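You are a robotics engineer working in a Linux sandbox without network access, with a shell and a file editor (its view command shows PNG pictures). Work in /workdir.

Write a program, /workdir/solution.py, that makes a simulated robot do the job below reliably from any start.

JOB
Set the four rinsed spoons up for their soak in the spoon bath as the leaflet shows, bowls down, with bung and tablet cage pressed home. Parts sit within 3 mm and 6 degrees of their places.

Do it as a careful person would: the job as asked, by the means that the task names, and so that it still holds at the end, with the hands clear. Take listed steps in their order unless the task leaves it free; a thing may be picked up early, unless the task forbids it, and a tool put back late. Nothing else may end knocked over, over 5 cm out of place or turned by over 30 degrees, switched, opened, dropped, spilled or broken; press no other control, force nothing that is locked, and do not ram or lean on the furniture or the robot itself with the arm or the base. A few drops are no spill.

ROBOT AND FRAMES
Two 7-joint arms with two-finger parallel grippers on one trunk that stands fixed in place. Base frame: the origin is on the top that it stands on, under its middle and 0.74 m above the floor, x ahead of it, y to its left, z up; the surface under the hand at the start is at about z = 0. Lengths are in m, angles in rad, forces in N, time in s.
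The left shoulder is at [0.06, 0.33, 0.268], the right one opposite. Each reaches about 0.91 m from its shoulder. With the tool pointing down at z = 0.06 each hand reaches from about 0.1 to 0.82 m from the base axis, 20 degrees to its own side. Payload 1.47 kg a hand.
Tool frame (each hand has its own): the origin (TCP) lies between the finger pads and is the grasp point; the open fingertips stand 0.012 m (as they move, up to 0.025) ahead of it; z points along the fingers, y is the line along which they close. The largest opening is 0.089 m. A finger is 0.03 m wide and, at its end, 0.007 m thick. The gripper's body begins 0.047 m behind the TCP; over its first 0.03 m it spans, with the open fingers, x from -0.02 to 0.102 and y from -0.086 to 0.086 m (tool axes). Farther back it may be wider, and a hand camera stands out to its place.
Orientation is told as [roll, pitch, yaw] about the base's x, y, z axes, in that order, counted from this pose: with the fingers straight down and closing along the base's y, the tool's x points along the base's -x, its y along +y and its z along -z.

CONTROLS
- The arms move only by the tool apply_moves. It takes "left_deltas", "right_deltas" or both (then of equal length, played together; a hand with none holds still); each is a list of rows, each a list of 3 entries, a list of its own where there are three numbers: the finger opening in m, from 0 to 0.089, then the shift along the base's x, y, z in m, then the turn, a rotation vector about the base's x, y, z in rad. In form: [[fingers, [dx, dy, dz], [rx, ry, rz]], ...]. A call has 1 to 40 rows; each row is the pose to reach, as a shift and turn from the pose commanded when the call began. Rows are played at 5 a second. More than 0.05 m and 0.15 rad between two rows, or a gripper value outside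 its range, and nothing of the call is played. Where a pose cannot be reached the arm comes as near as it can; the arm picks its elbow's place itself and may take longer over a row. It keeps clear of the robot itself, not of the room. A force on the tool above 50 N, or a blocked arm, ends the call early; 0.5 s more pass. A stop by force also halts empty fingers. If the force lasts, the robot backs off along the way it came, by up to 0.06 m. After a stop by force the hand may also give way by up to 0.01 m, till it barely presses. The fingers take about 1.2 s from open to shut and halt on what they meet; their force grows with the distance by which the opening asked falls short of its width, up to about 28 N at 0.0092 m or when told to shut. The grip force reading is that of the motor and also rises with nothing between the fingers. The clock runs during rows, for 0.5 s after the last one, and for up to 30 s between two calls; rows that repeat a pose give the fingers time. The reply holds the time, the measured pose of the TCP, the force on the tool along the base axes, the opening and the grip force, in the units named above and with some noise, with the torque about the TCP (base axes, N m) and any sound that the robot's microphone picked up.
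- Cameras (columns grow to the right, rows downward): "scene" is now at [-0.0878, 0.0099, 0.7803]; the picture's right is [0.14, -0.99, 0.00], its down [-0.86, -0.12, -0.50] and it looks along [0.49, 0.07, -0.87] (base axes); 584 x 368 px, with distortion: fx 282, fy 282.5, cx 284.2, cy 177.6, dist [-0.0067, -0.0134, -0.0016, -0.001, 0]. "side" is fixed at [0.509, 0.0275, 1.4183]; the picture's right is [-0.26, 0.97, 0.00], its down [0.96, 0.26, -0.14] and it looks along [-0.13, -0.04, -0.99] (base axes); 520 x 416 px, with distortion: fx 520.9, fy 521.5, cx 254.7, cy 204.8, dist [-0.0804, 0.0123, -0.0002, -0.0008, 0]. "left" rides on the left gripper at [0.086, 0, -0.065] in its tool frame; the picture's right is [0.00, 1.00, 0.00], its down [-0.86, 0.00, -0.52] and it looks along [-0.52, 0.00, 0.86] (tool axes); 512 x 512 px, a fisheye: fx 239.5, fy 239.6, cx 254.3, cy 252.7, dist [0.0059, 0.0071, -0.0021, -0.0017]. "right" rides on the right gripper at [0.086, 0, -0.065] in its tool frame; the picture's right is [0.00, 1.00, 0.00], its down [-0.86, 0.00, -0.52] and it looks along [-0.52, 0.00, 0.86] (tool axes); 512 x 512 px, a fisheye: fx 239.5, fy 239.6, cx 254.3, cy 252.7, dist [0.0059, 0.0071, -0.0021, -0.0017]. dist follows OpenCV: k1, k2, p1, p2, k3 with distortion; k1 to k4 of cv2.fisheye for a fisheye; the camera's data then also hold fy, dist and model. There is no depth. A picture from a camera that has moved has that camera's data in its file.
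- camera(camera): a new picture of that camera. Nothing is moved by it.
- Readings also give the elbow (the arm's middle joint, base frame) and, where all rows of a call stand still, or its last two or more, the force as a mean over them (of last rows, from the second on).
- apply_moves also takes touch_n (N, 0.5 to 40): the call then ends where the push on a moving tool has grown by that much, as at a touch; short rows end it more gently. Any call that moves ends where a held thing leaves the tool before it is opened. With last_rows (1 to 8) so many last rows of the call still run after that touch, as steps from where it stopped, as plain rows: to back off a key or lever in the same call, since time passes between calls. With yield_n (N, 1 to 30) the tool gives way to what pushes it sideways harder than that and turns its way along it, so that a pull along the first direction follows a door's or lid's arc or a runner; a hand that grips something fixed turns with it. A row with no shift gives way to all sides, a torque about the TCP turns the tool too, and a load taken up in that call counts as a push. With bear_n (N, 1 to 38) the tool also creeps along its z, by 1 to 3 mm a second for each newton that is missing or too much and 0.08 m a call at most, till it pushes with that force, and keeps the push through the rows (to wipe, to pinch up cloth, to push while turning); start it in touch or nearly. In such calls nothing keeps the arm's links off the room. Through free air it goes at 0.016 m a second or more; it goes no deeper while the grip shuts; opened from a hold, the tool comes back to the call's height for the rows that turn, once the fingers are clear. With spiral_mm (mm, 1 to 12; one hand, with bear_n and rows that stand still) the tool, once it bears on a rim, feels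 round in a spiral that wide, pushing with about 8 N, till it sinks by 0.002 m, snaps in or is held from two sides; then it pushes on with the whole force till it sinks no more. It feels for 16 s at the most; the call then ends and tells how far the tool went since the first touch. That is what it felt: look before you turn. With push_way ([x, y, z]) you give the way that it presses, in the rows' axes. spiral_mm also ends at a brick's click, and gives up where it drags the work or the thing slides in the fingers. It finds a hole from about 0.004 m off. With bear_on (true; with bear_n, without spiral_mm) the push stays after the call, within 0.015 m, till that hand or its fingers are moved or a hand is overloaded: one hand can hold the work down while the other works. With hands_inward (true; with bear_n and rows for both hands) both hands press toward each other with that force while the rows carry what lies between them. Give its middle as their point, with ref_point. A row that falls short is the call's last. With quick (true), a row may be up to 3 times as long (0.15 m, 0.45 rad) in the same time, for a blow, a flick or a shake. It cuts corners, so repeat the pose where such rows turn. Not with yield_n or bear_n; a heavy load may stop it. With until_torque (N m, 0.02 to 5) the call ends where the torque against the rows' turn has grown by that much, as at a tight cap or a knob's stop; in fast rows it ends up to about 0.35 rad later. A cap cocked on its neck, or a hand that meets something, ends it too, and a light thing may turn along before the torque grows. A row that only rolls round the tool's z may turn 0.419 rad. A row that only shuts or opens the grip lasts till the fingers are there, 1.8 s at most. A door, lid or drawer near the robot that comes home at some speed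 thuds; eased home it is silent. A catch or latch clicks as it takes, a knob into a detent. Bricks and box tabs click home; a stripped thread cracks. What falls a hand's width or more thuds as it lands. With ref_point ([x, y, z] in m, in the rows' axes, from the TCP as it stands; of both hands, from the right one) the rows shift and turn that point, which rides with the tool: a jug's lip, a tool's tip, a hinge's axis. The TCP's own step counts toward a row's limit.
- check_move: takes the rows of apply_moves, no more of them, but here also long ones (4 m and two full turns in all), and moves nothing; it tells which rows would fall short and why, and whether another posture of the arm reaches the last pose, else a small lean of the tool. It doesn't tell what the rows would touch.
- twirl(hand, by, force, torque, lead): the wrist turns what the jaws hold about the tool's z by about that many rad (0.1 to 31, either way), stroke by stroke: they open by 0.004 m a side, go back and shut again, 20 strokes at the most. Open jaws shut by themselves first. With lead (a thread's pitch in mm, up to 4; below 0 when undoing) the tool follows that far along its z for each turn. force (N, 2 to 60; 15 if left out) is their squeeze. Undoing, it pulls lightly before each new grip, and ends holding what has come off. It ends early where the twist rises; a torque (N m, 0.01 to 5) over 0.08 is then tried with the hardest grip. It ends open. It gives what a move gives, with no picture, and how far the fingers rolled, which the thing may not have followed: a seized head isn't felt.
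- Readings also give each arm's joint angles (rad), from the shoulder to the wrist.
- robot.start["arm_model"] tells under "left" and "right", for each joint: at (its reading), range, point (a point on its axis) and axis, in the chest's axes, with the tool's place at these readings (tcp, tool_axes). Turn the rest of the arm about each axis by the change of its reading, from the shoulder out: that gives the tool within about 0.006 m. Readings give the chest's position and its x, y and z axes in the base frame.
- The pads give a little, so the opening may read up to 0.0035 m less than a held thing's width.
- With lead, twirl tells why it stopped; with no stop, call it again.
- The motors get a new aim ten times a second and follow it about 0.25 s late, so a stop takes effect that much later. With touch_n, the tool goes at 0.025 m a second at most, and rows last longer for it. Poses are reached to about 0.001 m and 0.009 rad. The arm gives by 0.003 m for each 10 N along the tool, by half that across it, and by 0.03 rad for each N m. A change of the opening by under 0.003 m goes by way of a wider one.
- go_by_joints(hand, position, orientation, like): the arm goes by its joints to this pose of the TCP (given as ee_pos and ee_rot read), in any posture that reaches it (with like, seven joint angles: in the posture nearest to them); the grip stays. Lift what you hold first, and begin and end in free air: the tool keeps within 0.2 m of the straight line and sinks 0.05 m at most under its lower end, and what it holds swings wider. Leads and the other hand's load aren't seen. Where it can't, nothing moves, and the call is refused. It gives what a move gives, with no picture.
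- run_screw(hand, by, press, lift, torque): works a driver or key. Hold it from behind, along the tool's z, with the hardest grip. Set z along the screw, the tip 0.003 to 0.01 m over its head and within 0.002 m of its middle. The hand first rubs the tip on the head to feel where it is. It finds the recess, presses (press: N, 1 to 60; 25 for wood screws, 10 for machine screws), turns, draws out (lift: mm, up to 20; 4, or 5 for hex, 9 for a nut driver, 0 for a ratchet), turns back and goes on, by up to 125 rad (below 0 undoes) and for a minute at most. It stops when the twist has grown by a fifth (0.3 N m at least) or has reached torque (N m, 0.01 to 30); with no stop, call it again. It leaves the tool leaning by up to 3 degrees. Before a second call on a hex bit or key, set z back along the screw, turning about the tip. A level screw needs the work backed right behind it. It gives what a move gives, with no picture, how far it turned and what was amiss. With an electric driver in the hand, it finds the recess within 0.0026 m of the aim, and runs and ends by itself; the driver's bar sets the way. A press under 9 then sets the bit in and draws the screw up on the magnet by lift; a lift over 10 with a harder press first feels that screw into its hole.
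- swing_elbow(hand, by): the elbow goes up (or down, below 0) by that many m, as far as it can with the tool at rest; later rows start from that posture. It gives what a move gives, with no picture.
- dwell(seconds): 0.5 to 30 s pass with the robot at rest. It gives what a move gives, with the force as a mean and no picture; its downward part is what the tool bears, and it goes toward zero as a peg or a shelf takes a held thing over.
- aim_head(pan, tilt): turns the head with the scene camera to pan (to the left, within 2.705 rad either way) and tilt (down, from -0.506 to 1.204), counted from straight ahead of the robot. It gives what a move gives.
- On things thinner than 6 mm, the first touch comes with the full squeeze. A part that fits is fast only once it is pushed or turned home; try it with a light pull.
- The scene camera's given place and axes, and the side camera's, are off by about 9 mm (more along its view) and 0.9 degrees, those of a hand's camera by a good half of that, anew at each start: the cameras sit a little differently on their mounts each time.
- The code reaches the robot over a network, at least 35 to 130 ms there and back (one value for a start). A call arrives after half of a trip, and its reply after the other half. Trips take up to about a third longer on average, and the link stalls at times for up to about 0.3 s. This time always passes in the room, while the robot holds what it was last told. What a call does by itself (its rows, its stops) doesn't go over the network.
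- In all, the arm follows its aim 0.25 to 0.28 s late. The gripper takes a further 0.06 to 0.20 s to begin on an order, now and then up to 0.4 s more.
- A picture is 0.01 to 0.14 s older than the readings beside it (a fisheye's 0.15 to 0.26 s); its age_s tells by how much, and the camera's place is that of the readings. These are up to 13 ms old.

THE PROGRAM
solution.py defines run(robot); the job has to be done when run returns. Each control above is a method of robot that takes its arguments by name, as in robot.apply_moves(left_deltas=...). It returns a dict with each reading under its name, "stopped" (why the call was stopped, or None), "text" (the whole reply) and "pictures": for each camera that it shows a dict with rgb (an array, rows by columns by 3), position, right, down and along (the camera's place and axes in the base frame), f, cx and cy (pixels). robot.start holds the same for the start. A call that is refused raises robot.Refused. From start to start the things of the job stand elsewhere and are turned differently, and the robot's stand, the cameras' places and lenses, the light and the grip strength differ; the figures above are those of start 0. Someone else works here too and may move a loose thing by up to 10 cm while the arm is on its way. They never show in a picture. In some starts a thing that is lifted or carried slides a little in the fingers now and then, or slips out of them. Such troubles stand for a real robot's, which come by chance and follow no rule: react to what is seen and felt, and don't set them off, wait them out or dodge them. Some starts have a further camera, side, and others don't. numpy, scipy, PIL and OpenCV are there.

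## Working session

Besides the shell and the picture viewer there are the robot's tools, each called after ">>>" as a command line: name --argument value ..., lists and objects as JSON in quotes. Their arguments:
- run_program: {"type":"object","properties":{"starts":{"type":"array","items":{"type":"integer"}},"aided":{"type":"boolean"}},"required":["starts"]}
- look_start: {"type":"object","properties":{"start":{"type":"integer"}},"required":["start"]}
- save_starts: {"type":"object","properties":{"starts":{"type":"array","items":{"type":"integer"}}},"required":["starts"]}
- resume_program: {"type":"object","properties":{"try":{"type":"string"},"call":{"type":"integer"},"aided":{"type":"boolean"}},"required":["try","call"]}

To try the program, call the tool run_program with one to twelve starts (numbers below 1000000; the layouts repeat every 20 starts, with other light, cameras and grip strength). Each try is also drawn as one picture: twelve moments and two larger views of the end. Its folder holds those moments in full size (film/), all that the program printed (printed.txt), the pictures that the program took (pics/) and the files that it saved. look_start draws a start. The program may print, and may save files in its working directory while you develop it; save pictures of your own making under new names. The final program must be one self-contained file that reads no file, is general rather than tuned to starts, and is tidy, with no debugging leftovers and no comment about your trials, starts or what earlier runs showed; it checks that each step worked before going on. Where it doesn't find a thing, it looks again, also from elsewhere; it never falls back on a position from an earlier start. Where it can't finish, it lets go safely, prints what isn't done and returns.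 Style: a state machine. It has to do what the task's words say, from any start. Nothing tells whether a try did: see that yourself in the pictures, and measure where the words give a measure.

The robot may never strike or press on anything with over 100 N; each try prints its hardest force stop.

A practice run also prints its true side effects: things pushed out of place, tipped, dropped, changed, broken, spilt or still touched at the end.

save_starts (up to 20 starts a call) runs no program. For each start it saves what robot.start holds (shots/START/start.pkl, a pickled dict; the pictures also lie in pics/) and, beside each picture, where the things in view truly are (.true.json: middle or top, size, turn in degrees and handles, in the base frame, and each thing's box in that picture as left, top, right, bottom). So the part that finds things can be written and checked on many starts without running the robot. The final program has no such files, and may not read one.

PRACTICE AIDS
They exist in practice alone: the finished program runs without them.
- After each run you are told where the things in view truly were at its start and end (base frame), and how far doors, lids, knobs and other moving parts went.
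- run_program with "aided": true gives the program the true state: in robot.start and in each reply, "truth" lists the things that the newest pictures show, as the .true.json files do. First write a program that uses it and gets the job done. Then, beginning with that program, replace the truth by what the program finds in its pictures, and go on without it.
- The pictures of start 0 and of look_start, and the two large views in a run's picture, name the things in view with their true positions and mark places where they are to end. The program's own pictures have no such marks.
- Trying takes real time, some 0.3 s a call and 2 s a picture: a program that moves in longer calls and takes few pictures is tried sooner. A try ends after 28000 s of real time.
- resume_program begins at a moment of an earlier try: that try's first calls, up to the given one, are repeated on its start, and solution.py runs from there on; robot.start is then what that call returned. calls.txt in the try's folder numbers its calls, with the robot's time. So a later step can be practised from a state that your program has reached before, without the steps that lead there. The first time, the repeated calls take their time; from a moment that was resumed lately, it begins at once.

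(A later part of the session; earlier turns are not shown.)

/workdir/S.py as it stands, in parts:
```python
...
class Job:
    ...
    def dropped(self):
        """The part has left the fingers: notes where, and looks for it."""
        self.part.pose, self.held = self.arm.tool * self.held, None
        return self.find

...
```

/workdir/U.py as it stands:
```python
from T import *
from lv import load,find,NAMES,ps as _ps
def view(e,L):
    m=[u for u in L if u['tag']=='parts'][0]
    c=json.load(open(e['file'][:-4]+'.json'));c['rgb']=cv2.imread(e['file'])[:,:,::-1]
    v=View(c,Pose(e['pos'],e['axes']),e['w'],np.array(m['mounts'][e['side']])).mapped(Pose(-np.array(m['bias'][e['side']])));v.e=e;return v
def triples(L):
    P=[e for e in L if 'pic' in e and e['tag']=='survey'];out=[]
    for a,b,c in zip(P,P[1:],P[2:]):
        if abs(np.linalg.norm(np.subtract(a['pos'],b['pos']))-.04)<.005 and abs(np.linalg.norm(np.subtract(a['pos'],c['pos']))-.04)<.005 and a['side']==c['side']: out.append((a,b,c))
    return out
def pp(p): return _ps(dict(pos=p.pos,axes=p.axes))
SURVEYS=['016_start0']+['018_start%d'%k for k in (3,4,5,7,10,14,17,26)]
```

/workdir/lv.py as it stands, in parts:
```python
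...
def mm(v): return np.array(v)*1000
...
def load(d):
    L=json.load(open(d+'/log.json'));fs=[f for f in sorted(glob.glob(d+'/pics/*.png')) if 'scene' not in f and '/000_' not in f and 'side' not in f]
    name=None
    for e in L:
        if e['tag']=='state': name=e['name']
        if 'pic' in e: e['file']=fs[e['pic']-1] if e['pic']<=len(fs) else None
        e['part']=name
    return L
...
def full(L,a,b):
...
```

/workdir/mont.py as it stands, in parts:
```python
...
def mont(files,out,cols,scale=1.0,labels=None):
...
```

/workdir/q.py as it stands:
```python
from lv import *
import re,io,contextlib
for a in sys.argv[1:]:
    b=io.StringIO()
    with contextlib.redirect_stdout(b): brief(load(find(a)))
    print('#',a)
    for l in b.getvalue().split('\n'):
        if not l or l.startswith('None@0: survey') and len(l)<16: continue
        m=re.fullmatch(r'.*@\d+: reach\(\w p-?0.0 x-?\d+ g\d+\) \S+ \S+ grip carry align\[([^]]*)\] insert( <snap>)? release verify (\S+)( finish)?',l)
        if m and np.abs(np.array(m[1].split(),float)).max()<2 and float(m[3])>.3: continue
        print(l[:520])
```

View /workdir/start0/pics/000_side.png

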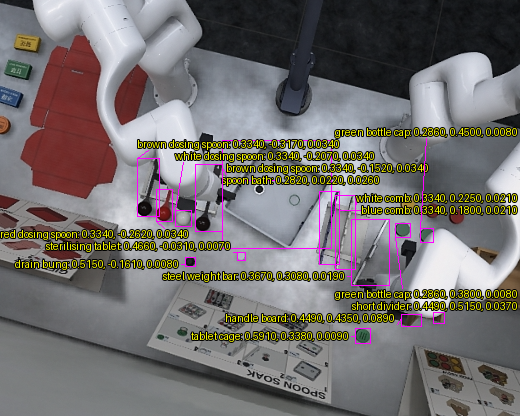

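```bash
cd /workdir; cat > /tmp/a.py <<'E'
from lv import *
import re,collections
C=collections.Counter();S=collections.Counter();T=collections.Counter();R=collections.Counter()
for d in sorted(glob.glob('data/01[68]_*')):
    L=load(d)
    for i,e in enumerate(L):
        f=lambda s:re.sub(r'-?[\d.]+','#',s)
        if e['tag']=='check': C[f(e['text'])[:330]]+=1
        if e['tag']=='refused': R[f(e['why'])]+=1
        if e['tag']=='call':
            if e['stop']: S[f(str(e['stop']))[:200]]+=1
            for t in e['text']: T[f(t)[:200]]+=1
            if e['stop'] and ('left the' in str(e['stop']) or 'leaves' in str(e['stop']) or 'slip' in str(e['stop'])):
                print(d[-8:],e['part'],e['n'],mm(e['pos']),mm(e['aim']['pos']),e['t'],[u['t'] for u in L[:i] if u['tag']=='call'][-3:],e['heard'])
for X in (C,S,T,R):
    print('---')
    for k,v in X.most_common(9): print(v,k)
e=[e for e in L if 'pic' in e][30];print([u for u in e['truth'] if 'spoon' in u['name']][:2])
E
python3 /tmp/a.py 2>&1 || PYTHONPATH=. python3 /tmp/a.py
```

```text
_start10 tablet 212 [113.6 216.3  41.8] [107.6 228.9  29.4] 281.2 [277.7, 279.2, 280.0] None
_start10 tablet cage 301 [377.5 125.  112.4] [458.3 338.1 113.9] 405.2 [399.4, 400.3, 402.3] None
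8_start4 bung 118 [ 411.5 -126.6  117.9] [ 488.9 -210.1  118.4] 172.9 [168.1, 168.9, 170.7] thud
8_start7 red spoon 424 [ 294.  -252.   109.4] [ 295.3 -261.9  108.9] 546.5 [542.9, 543.7, 545.4] None
---
394 every row is in reach
87 right hand would fall short: row # (row #: the arm would meet the other arm; short by # m and # rad; no clear posture reaches the last pose from here; it does with the tool turned by [#, #, #] rad about the base axes)
11 right hand would fall short: row # (row #: the arm would meet the robot's body; short by # m and # rad; another posture of the arm reaches the last pose)
8 right hand would fall short: row # (row #: the arm would meet the other arm; short by # m and # rad; no clear posture reaches the last pose from here)
8 left hand would fall short: row # (row #: the arm would meet the other arm; short by # m and # rad; another posture of the arm reaches the last pose)
6 right hand would fall short: row # (row #: the arm would meet the other arm; short by # m and # rad; another posture of the arm reaches the last pose)
2 left hand would fall short: row # (row #: the arm would meet the robot's body; short by # m and # rad; no clear posture reaches the last pose from here; it does with the tool turned by [#, #, #] rad about the base axes)
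2 right hand would fall short: row # (row #: the arm would meet the robot's body; short by # m and # rad; no clear posture reaches the last pose from here)
2 left hand would fall short: row # (row #: the arm would meet the robot's body; short by # m and # rad; another posture of the arm reaches the last pose)
---
77 stopped in row # (left hand): the force on the tool changed by as much as was asked; the commanded pose now lies on the row's line, as far along as the tool got
44 stopped in row # (right hand): the force on the tool changed by as much as was asked; the commanded pose now lies on the row's line, as far along as the tool got
2 stopped in row # (left hand): the held thing left the tool; the commanded pose is now the measured one
2 stopped in row # (right hand): the held thing left the tool; the commanded pose is now the measured one
1 stopped in row # (left hand): the force on the tool passed its limit at # N (the readings are from after the stop); the commanded pose is now the measured one
---
1278 right joints allow a turn about the tool's z of: [#, #]
1017 left joints allow a turn about the tool's z of: [#, #]
243 stops so far: #, the hardest at # N
17 right hand out of reach, approached as far as the arm can: row # (row #: the arm would meet the other arm; short by # m and # rad)
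11 left hand out of reach, approached as far as the arm can: row # (row #: the arm would meet the other arm; short by # m and # rad)
2 left hand out of reach, approached as far as the arm can: row # (row #: the arm is stretched; short by # m and # rad)
1 left hand out of reach, approached as far as the arm can: row # (row #: the arm would meet the robot's body; short by # m and # rad)
1 right hand out of reach, approached as far as the arm can: row # (row #: the arm is stretched; short by # m and # rad)
---
20 it found no way there; nothing moved
[{'name': 'spoon bath', 'centre': [0.24, 0.034, 0.026], 'size': [0.21, 0.214, 0.052], 'yaw': -83.0, 'tilt': 0, 'foot_top_z': [0.0, 0.052]}, {'name': 'white dosing spoon', 'centre': [0.284, -0.208, 0.034], 'size': [0.19, 0.039, 0.022], 'yaw': 0.0, 'tilt': 180, 'foot_top_z': [0.023, 0.045]}]
```

```bash
cd /workdir; cat > /tmp/a.py <<'E'
from lv import *
import re,collections
C=collections.Counter()
for d in sorted(glob.glob('data/01[68]_*')):
    L=load(d);st=None
    for i,e in enumerate(L):
        if e['tag']=='state': st=e['state']
        if e['tag']=='check' and 'other arm' in e['text']: C[d[-7:],'check',st,e['part']]+=1
        if e['tag']=='refused': C[d[-7:],'ref',st,e['part']]+=1
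        if e['tag']=='call' and any('out of reach' in t for t in e['text']): C[d[-7:],'move',st,e['part']]+=1
for k,v in C.items(): print(k,v)
E
PYTHONPATH=. python3 /tmp/a.py; python3 q.py 018_start3 018_start4 018_start5 018_start7 018_start10 018_start14 018_start17 018_start26 | cut -c1-420
```

```text
# 018_start3
bung@101: reach(l p0.0 x0 g12) refused106 refused107 reach(l p0.0 x0 g12) refused112 refused113 reach(l p0.0 x0 g7) refused120 refused121 reach(l p0.0 x0 g7) refused129 refused130 reach(l p0.0 x0 g6) refused138 refused139 reach(l p0.0 x0 g6) refused145 refused146 reach(l p0.2 x5 g9) reach(l p-0.2 x5 g9) reach(l p0.2 x5 g6) 0.41 0.47 grip carry align[ 0.7 -0.5  0.4] insert <snap> release verify 0.30
white comb@289: reach(l p0.0 x0 g30) 0.43 0.44 grip carry align[-2.  -0.9 -0.3] insert release verify 0.48
None@466: finish
# 018_start4
bung@101: reach(r p0.0 x0 g9) 0.60 0.65 grip carry !118:stopped in row 8 (right h dropped find reach(r p0.0 x0 g30) 0.47 0.41 grip withdraw find reach(r p0.0 x0 g18) 0.39 0.39 grip withdraw find reach(r p0.0 x0 g12) 0.41 0.39 grip withdraw find reach(r p0.0 x0 g10) 0.38 0.41 grip withdraw find reach(l p0.0 x0 g31) 0.46 0.42 grip withdraw find reach(l p0.0 x0 g21) 0.38 0.38 grip withdraw find reach(r p0.0 x0 g10) 0.40
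# 018_start5
tablet cage@161: reach(l p-0.2 x-4 g13) 0.79 0.83 grip carry align[-0.8  0.5 -0.4] insert <snap> release verify 0.71
blue comb@193: reach(r p0.0 x0 g-10) refused206 refused207 reach(r p0.0 x0 g-10) refused216 refused217 reach(l p-0.6 x-68 g-6) 0.56 0.46 grip withdraw find reach(r p0.0 x0 g-9) refused257 refused258 reach(r p0.2 x15 g-11) reach(r p-0.5 x-68 g-7) 0.72 0.63 grip withdraw find reach(r p0.0 x0 g-9) refused313 refused314 reach
# 018_start7
bung@101: reach(r p0.0 x0 g18) 0.43 0.48 grip carry align[-0.9 -0.4  3.7] insert <snap> release verify 0.34
tablet cage@163: reach(r p0.4 x-9 g6) reach(l p0.4 x-9 g6) 0.78 0.71 grip carry align[0.2 0.8 0.1] insert <snap> release verify 0.61
blue comb@234: reach(l p0.0 x-20 g7) 0.59 0.60 grip carry align[-1.3 -0.8 -0.3] insert release verify 0.55 reach(l p-0.0 x0 g19) 0.53 0.47 grip carry align[ 0.1 -0.8 -0.5] insert release verify 0.56
red spoon@409: reach(r p0.0 x12 g34) 0.75 0.74 grip carry !424:stopped in row 2 (right h dropped find reach(r p0.0 x12 g34) 0.75 0.74 grip carry align[ 0.  -1.2  0.1] insert release verify 0.74
None@495: finish
# 018_start10
bung@101: reach(r p0.0 x0 g10) 0.62 0.35 grip withdraw find reach(r p0.0 x0 g21) 0.58 0.63 grip carry align[-1.  -0.1 -0.1] insert <snap> release verify 0.50
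tablet@157: reach(r p-0.4 x4 g-4) reach(r p-0.4 x4 g-4) reach(l p0.9 x8 g1) 0.54 0.57 grip carry !212:stopped in row 3 (left ha dropped find reach(r p-0.4 x3 g-2) reach(r p-0.4 x3 g-2) reach(l p-0.4 x3 g-2) 0.62 0.64 grip carry align[-0.1 -0.2 -0.2] insert release verify 0.47
tablet cage@285: reach(l p0.0 x0 g21) 0.70 0.72 grip carry !301:stopped in row 11 (left h dropped find reach(l p0.0 x0 g12) 0.56 0.69 grip carry align[-0.4 -0.1  0.1] insert <snap> release verify 0.55
None@551: finish
# 018_start14
weight bar@367: reach(l p-0.2 x5 g3) 0.44 0.46 grip carry align[-1.2 -0.7  4. ] insert carry align[-0.7 -0.1 -0.4] insert carry align[-0.1  0.2 -0.3] insert carry align[-0.1 -0.1 -0. ] insert carry align[-0.1 -0.  -0. ] insert carry align[ 0. -0.  0.] insert put_back find reach(l p0.0 x0 g30) 0.25 0.15 find reach(r p0.0 x0 g34) 0.21 find reach(r p0.0 x0 g34) 0.15 find reach
# 018_start17
bung@101: reach(l p0.4 x1 g4) 0.42 0.45 grip withdraw find reach(r p-0.2 x0 g2) 0.66 0.53 grip withdraw find reach(l p0.2 x-1 g1) 0.31 0.33 grip withdraw find reach(l p-0.2 x0 g1) 0.64 0.52 grip withdraw find reach(r p0.2 x-1 g1) 0.30 0.33 grip withdraw find reach(r p0.4 x1 g4) 0.42 0.42 grip withdraw find reach(l p0.4 x1 g4) 0.42 0.44 grip withdraw find reach(r p-0.2 x0 g2) 0.66 0.53 grip withdraw find reach(l p0.0 
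# 018_start26
bung@101: reach(r p-0.2 x-3 g6) 0.69 0.69 grip carry align[-0.3 -0.2 -0.1] insert <snap> release verify 0.48
white spoon@248: reach(r p0.0 x12 g23) 0.57 0.58 grip withdraw find reach(l p0.0 x12 g23) 0.51 0.54 grip carry align[-0.7 -0.2 -0. ] insert release verify 0.67
None@435: finishTraceback (most recent call last):
  File "/tmp/a.py", line 1, in <module>
    from lv import *
  File "/workdir/lv.py", line 2, in <module>
    import sys,json,glob,numpy as np,cv2
ModuleNotFoundError: No module named 'cv2'
```

```bash
cd /workdir; cp /tmp/a.py tmp_a.py; python3 tmp_a.py; python3 lv.py 018_start10 157 222 | cut -c1-210
```

```text
('start10', 'check', 'reach', 'tablet') 30
('start10', 'move', 'reach', 'tablet') 8
('start10', 'move', 'find', 'tablet') 1
('start14', 'check', 'reach', 'weight bar') 1
('_start3', 'move', 'reach', 'bung') 11
('_start3', 'ref', 'reach', 'bung') 12
('_start3', 'check', 'reach', 'bung') 8
('_start4', 'move', 'reach', 'bung') 1
('_start4', 'move', 'find', 'bung') 1
('_start5', 'check', 'reach', 'blue comb') 42
('_start5', 'move', 'reach', 'blue comb') 8
('_start5', 'ref', 'reach', 'blue comb') 8
('_start7', 'check', 'reach', 'tablet cage') 28
('_start7', 'move', 'reach', 'tablet cage') 2
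157 pic 42 r | spoon bat [303.  14.  26.] y86.0 t0 f0 | drain bun [298.  65.  15.] y20.0 t0 f7
   bath True [302.5  13.9  -0.1] y86.0 t0.1
   refine bung [297.   64.7   6.7] y-71.5 t0.1 0.50
157 == choose bung [297.   64.7   6.7] y-71.5 t0.1
157 == reach tablet [ 99.  247.3   0. ] y0.0 t0.0
158 check right hand would fall short: row 1 (row 1: the arm would meet the othe
159 check right hand would fall short: row 1 (row 1: the arm would meet the othe
160 check right hand would fall short: row 1 (row 1: the arm would meet the othe
161 check right hand would fall short: row 1 (row 1: the arm would meet the othe
162 check right hand would fall short: row 1 (row 1: the arm would meet the othe
163 check right hand would fall short: row 1 (row 1: the arm would meet the othe
164 check every row is in reach
165 check every row is in reach
   plan right [103.  238.8  30.4] [ 4.  -8.4 30.4] gap -4
166 apply r t234 [134.6 186.6 161. ] [0.0, -0.36, 2.14] w40.5 [ 0.7 -0.4  0.2]
167 apply r t235 [134.7 186.5 160.8] [0.0, -0.36, 2.14] w40.5 [-0.4  0.3 -0.2] right hand out of reach, approached as far as the arm can: row 1 (row 1: the arm would mee
168 apply r t237 [158.4 146.9 279.4] [0.0, -0.36, 2.14] w40.5 [-0.3  0.3  0.5]
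169 go_by r t239 [141.1 158.1 280.4] [-0.0, -0.38, 2.01] w40.5 [ 0.9 -0.9  0.3]
170 apply r t240 [131.2 180.2 205.8] [-0.0, -0.38, 2.01] w40.5 [-0.5 -0.1  0.7] right hand out of reach, approached as far as the arm can: row 4 (row 4: the arm would mee
170 == choose tablet [ 99.  247.3   0. ] y0.0 t0.0
170 == reach tablet [ 99.  247.3   0. ] y0.0 t0.0
171 check right hand would fall short: row 1 (row 1: the arm would meet the othe
172 check right hand would fall short: row 1 (row 1: the arm would meet the othe
173 check right hand would fall short: row 1 (row 1: the arm would meet the othe
174 check right hand would fall short: row 1 (row 1: the arm would meet the othe
175 check right hand would fall short: row 1 (row 1: the arm would meet the othe
176 check right hand would fall short: row 1 (row 1: the arm would meet the othe
177 check right hand would fall short: row 1 (row 1: the arm would meet the othe
178 check right hand would fall short: row 1 (row 1: the arm would meet the othe
179 check right hand would fall short: row 1 (row 1: the arm would meet the othe
180 check every row is in reach
   plan right [103.  238.8  30.4] [ 4.  -8.4 30.4] gap -4
181 apply r t244 [132.9 176.2 206. ] [-0.0, -0.38, 2.01] w40.5 [-0.3  0.8 -0.3]
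182 apply r t244 [130.  182.1 188.8] [0.0, -0.38, 2.01] w40.5 [0.7 0.1 1.2] right hand out of reach, approached as far as the arm can: row 1 (row 1: the arm would mee
183 apply r t247 [145.7 150.8 279.7] [0.0, -0.38, 2.01] w40.5 [-0.3 -1.3  0.3]
184 go_by r t248 [140.3 159.1 280.2] [0.0, -0.38, 2.01] w40.5 [-0.5  0.3  0.2]
185 apply r t249 [128.9 179.2 206.2] [0.0, -0.38, 2.01] w40.5 [ 0.2 -0.6 -0.7] right hand out of reach, approached as far as the arm can: row 4 (row 4: the arm would mee
185 == choose tablet [ 99.  247.3   0. ] y0.0 t0.0
185 == reach tablet [ 99.  247.3   0. ] y0.0 t0.0
186 check right hand would fall short: row 1 (row 1: the arm would meet the othe
187 check right hand would fall short: row 1 (row 1: the arm would meet the othe
188 check right hand would fall short: row 1 (row 1: the arm would meet the othe
189 check right hand would fall short: row 1 (row 1: the arm would meet the othe
190 check right hand would fall short: row 1 (row 1: the arm would meet the othe
191 check right hand would fall short: row 1 (row 1: the arm would meet the othe
192 check right hand would fall short: row 1 (row 1: the arm would meet the othe
193 check right hand would fall short: row 1 (row 1: the arm would meet the othe
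194 check right hand would fall short: row 1 (row 1: the arm would meet the othe
195 check right hand would fall short: row 1 (row 1: the arm would meet the othe
196 apply r t253 [142.2 151.5 279.2] [-0.0, -0.38, 2.01] w40.5 [-0.7 -0.6 -0.1]
197 go_by r t258 [ 299.4 -499.8  359.9] [0.0, 0.0, -1.9] w40.5 [-0.1  0.1 -0.8]
198 check every row is in reach
199 check every row is in reach
   plan left [107.4 229.4  28.9] [  8.4 -17.8  28.9] gap 1
200 apply l t264 [223.6 170.  259.2] [0.0, 0.65, -0.3] w40.1 [ 0.7 -0.5 -0.2]
201 apply l t267 [194.5  45.5 218.9] [-0.0, 0.9, -1.13] w40.1 [ 0.3 -0.3  0.3]
202 apply l t268 [145.1 152.   97.3] [-0.0, 0.9, -1.13] w40.1 [ 0.  -0.5 -0.3]
204 pic 43 l | spoon bat [303.  14.  26.] y86.0 t0 f0 | sterilisi [ 98. 247.   7.] y-16.0 t0 f0
   refine tablet [ 99.3 247.    0.2] y-0.0 t0.0 0.54
205 apply l t272 [125.3 193.4  58.5] [-0.0, 0.9, -1.13] w40.1 [ 0.4  0.1 -0.2] {'touch_n': 5}
207 pic 44 l | spoon bat [303.  14.  26.] y86.0 t0 f0 | sterilisi [ 98. 247.   7.] y-16.0 t0 f0
   refine tablet [ 99.3 246.8   0.6] y-0.0 t0.0 0.57
207 == grip tablet [ 99.3 246.8   0.6] y-0.0 t0.0
208 apply l t275 [123.2 196.2  56.2] [0.01, 0.9, -1.13] w40.1 [ 0.7 -0.8  0.7]
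209 apply l t278 [107.2 228.9  28.1] [0.0, 0.9, -1.13] w40.1 [-0.2 -0.2  0.8] {'touch_n': 4}
210 apply l t279 [107.2 228.9  28.2] [0.0, 0.9, -1.13] w21.2 [-0.4  0.   1.9]
211 apply l t280 [107.2 228.9  28.2] [0.0, 0.9, -1.13] w21.2 [0.  1.  1.6]
211 == carry tablet 
212 apply l t281 [113.6 216.3  41.8] [0.0, 0.9, -1.13] w0.1 [ 0.6 -0.4  0.9] stopped in row 3 (left hand): 
212 == dropped tablet 
212 == find tablet [105.4 233.9  14.1] y-0.2 t0.3
213 check every row is in reach
214 apply l t283 [162.3 111.3 234.2] [0.0, 0.89, -1.13] w0.1 [-1.3  0.   0.1]
215 apply l t285 [339.7 224.9 233.9] [-0.0, 0.9, -1.13] w0.1 [ 0.4 -0.3 -1.2]
216 apply l t288 [339.4 223.4 232.3] [0.0, 0.82, -1.86] w0.1 [-0.3  0.4 -0.1] left hand out of reach, approached as far as the arm can: row 8 (row 8: the arm would meet
217 apply l t289 [326.5 182.2 280.4] [0.0, 0.82, -1.86] w0.1 [ 0.  -0.1  1. ]
218 go_by l t292 [303.8 281.5 279.1] [-0.0, 0.45, 1.05] w0.1 [-0.1  0.6  0.6]
219 apply l t294 [276.3 230.9 154. ] [0.0, 0.45, 1.06] w0.1 [0.4 0.6 0.3]
220 apply l t296 [276.7 230.7 153.4] [0.0, 0.45, 1.06] w88.7 [ 0.   0.  -0.3]
222 pic 45 l | spoon bat [303.  14.  26.] y86.0 t0 f0 | sterilisi [ 89. 253.   7.] y20.0 t0 f0
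```

```bash
cd /workdir; ls -t *.py | head -8; cat t_rel2.py; cat T.py; cat t_rack.py | head -30
```

```text
tmp_a.py
solution.py
S.py
t_rack.py
t_rel2.py
t_rel.py
U.py
t_err.py
from U import *
ims=[]
for d in SURVEYS[1:]:
    pts=pickle.load(open(f'data/{d}/rel.pkl','rb'));im=np.full((440,700,3),255,np.uint8)
    allp=np.concatenate(pts);sup=np.sum([cKDTree(p).query(allp,distance_upper_bound=.02)[0]<float(sys.argv[1]) for p in pts],0)
    o=np.argsort(allp[:,2]);allp=allp[o];sup=sup[o]
    for m in (sup>=2,(sup<2)&(allp[:,2]>.04)):
        q=allp[m];c=cv2.applyColorMap(np.clip(q[:,2]*1000,0,255).astype(np.uint8)[:,None],cv2.COLORMAP_JET)[:,0]
        if not m.sum()>len(m)/2: c[:]=(0,0,0)
        u=(350-q[:,1]*500).astype(int);v=(420-q[:,0]*500).astype(int);k=(u>=0)&(u<700)&(v>=0)&(v<440);im[v[k],u[k]]=c[k]
    ims.append(im)
mont(ims,'/tmp/a.png',3,1,SURVEYS[1:])
import sys,os,json,glob,time,pickle,numpy as np,cv2
np.set_printoptions(linewidth=200,suppress=True,precision=2)
src=''.join(open(f).read() for f in sorted(glob.glob('/workdir/src/[a-z]_*.py')))
open('/workdir/S.py','w').write(src)
from S import *
from dat import pics
from mont import mont,enh,grid
RUNS=sorted(glob.glob('/workdir/data/01[01]_start*'))
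def mkview(e,mounts):
    c=json.load(open(e['file'][:-4]+'.json'));c['rgb']=cv2.imread(e['file'])[:,:,::-1]
    v=View(c,Pose(e['pos'],e['axes']),e['w'],mounts[e['side']]);v.e=e;return v
def tpose(t):
    return Pose([*t['centre'][:2],t['foot_top_z'][0]],turn(np.radians(t['yaw'])*Z))
def truth0(P,name):
    for e in P:
        ts=[t for t in e['truth'] if t['name']==name]
        if ts: return ts
def draw(v,items,scale=2,box=None,mask=False):
    im=cv2.resize(enh(v.rgb[:,:,::-1]),None,fx=scale,fy=scale,interpolation=cv2.INTER_CUBIC)
    if mask:
        cs,_=cv2.findContours(cv2.resize(v.usable.astype(np.uint8),None,fx=scale,fy=scale,interpolation=cv2.INTER_NEAREST),cv2.RETR_LIST,cv2.CHAIN_APPROX_NONE);cv2.drawContours(im,cs,-1,(0,255,255),1)
    allp=[]
    for sh,p in items:
        i=sh.outline((~p)(v.camera.pos));q=(v.pixels(p(sh.points[i]))+.5)*scale-.5;allp.append(q)
        for u in q: cv2.circle(im,tuple((u*16).round().astype(int).tolist()),14,(0,0,255),-1,cv2.LINE_AA,4)
    if box:
        c=np.clip(np.median(allp[0],0),np.array(box)/2,512*scale-np.array(box)/2).astype(int);im=im[c[1]-box[1]//2:c[1]+box[1]//2,c[0]-box[0]//2:c[0]+box[0]//2]
    return im
def groups(P):
    G=[]
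    for e in P:
        if e['name'] is None: continue
        if e['tag']=='stereo' and (not G or G[-1][-1]['tag']!='stereo'): G.append([])
        if G: G[-1].append(e)
    return G
def part_truth(g,tag='near'):
    e=([e for e in g if e['tag']==tag] or [None])[0]
    ts=[t for t in e['truth'] if t['name']==e['name']] if e else []
    return min(ts,key=lambda t:np.linalg.norm(np.subtract(t['centre'],e['pos']))) if ts else None
SH={'drain bung':BUNG,'sterilising tablet':TABLET,'tablet cage':CAGE,'blue comb':comb(12.4),'white comb':comb(22.7),'steel weight bar':BAR,'white dosing spoon':SPOON,'brown dosing spoon':SPOON,'red dosing spoon':SPOON}
from U import *
L=load(find('018_start3'));M=[u for u in L if u['tag']=='parts'][0]['poses']
P=[e for e in L if 'pic' in e]
def rect(v,pose,z,res=.0004,h=(280,330)):
    y,x=np.mgrid[-h[0]:h[0],-h[1]:h[1]]*res
    px=v.pixels(Pose(pose.pos*[1,1,0],pose.axes)(np.dstack([x,-y,0*x+z]))).astype(np.float32)
    return grid(enh(cv2.remap(v.rgb[:,:,::-1].copy(),px,None,cv2.INTER_CUBIC)),res,(0,0),step=.02)
ims=[]
for part,ref,z in (('red spoon','white spoon',.023),('weight bar','white comb',.014)):
    for e in [e for e in P if e['part']==part and e['tag']=='reach'][:2]: ims.append(rect(view(e,L),Pose(**M[ref]),z))
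mont(ims,'/tmp/a.png',2)
```

```bash
cd /workdir; cat > t_rel3.py <<'E'
from U import *
from scipy.sparse.csgraph import connected_components
def confirmed(clouds):
    points=np.concatenate(clouds)
    witnesses=np.sum([cKDTree(c).query(points,distance_upper_bound=.012)[0]<1 for c in clouds],0)
    crowd=np.concatenate([cKDTree(c).query_ball_point(c,.03,return_length=True)*np.linalg.norm(.35-c[:,2:],axis=1)**2/.35**2 for c in clouds])
    return points,witnesses,crowd
ims=[]
for d in SURVEYS[1:]:
    pts=pickle.load(open(f'data/{d}/rel.pkl','rb'));im=np.full((440,700,3),255,np.uint8)
    allp,sup,crowd=confirmed([p for p in pts if len(p)])
    o=np.argsort(allp[:,2]);allp=allp[o];sup=sup[o];crowd=crowd[o]
    for m,col in ((sup>=2,None),((sup<2)&(allp[:,2]>.04)&(crowd<=60),(0,0,0)),((sup<2)&(allp[:,2]>.04)&(crowd>60),(255,0,255))):
        q=allp[m]
        if not len(q): continue
        c=cv2.applyColorMap(np.clip(q[:,2]*1000,0,255).astype(np.uint8)[:,None],cv2.COLORMAP_JET)[:,0]
        if col: c[:]=col
        u=(350-q[:,1]*500).astype(int);v=(420-q[:,0]*500).astype(int);k=(u>=0)&(u<700)&(v>=0)&(v<440);im[v[k],u[k]]=c[k]
    ims.append(im)
mont(ims,'/tmp/a.png',3,1,SURVEYS[1:])
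E
python3 t_rel3.py
```

```text
(no output)
```

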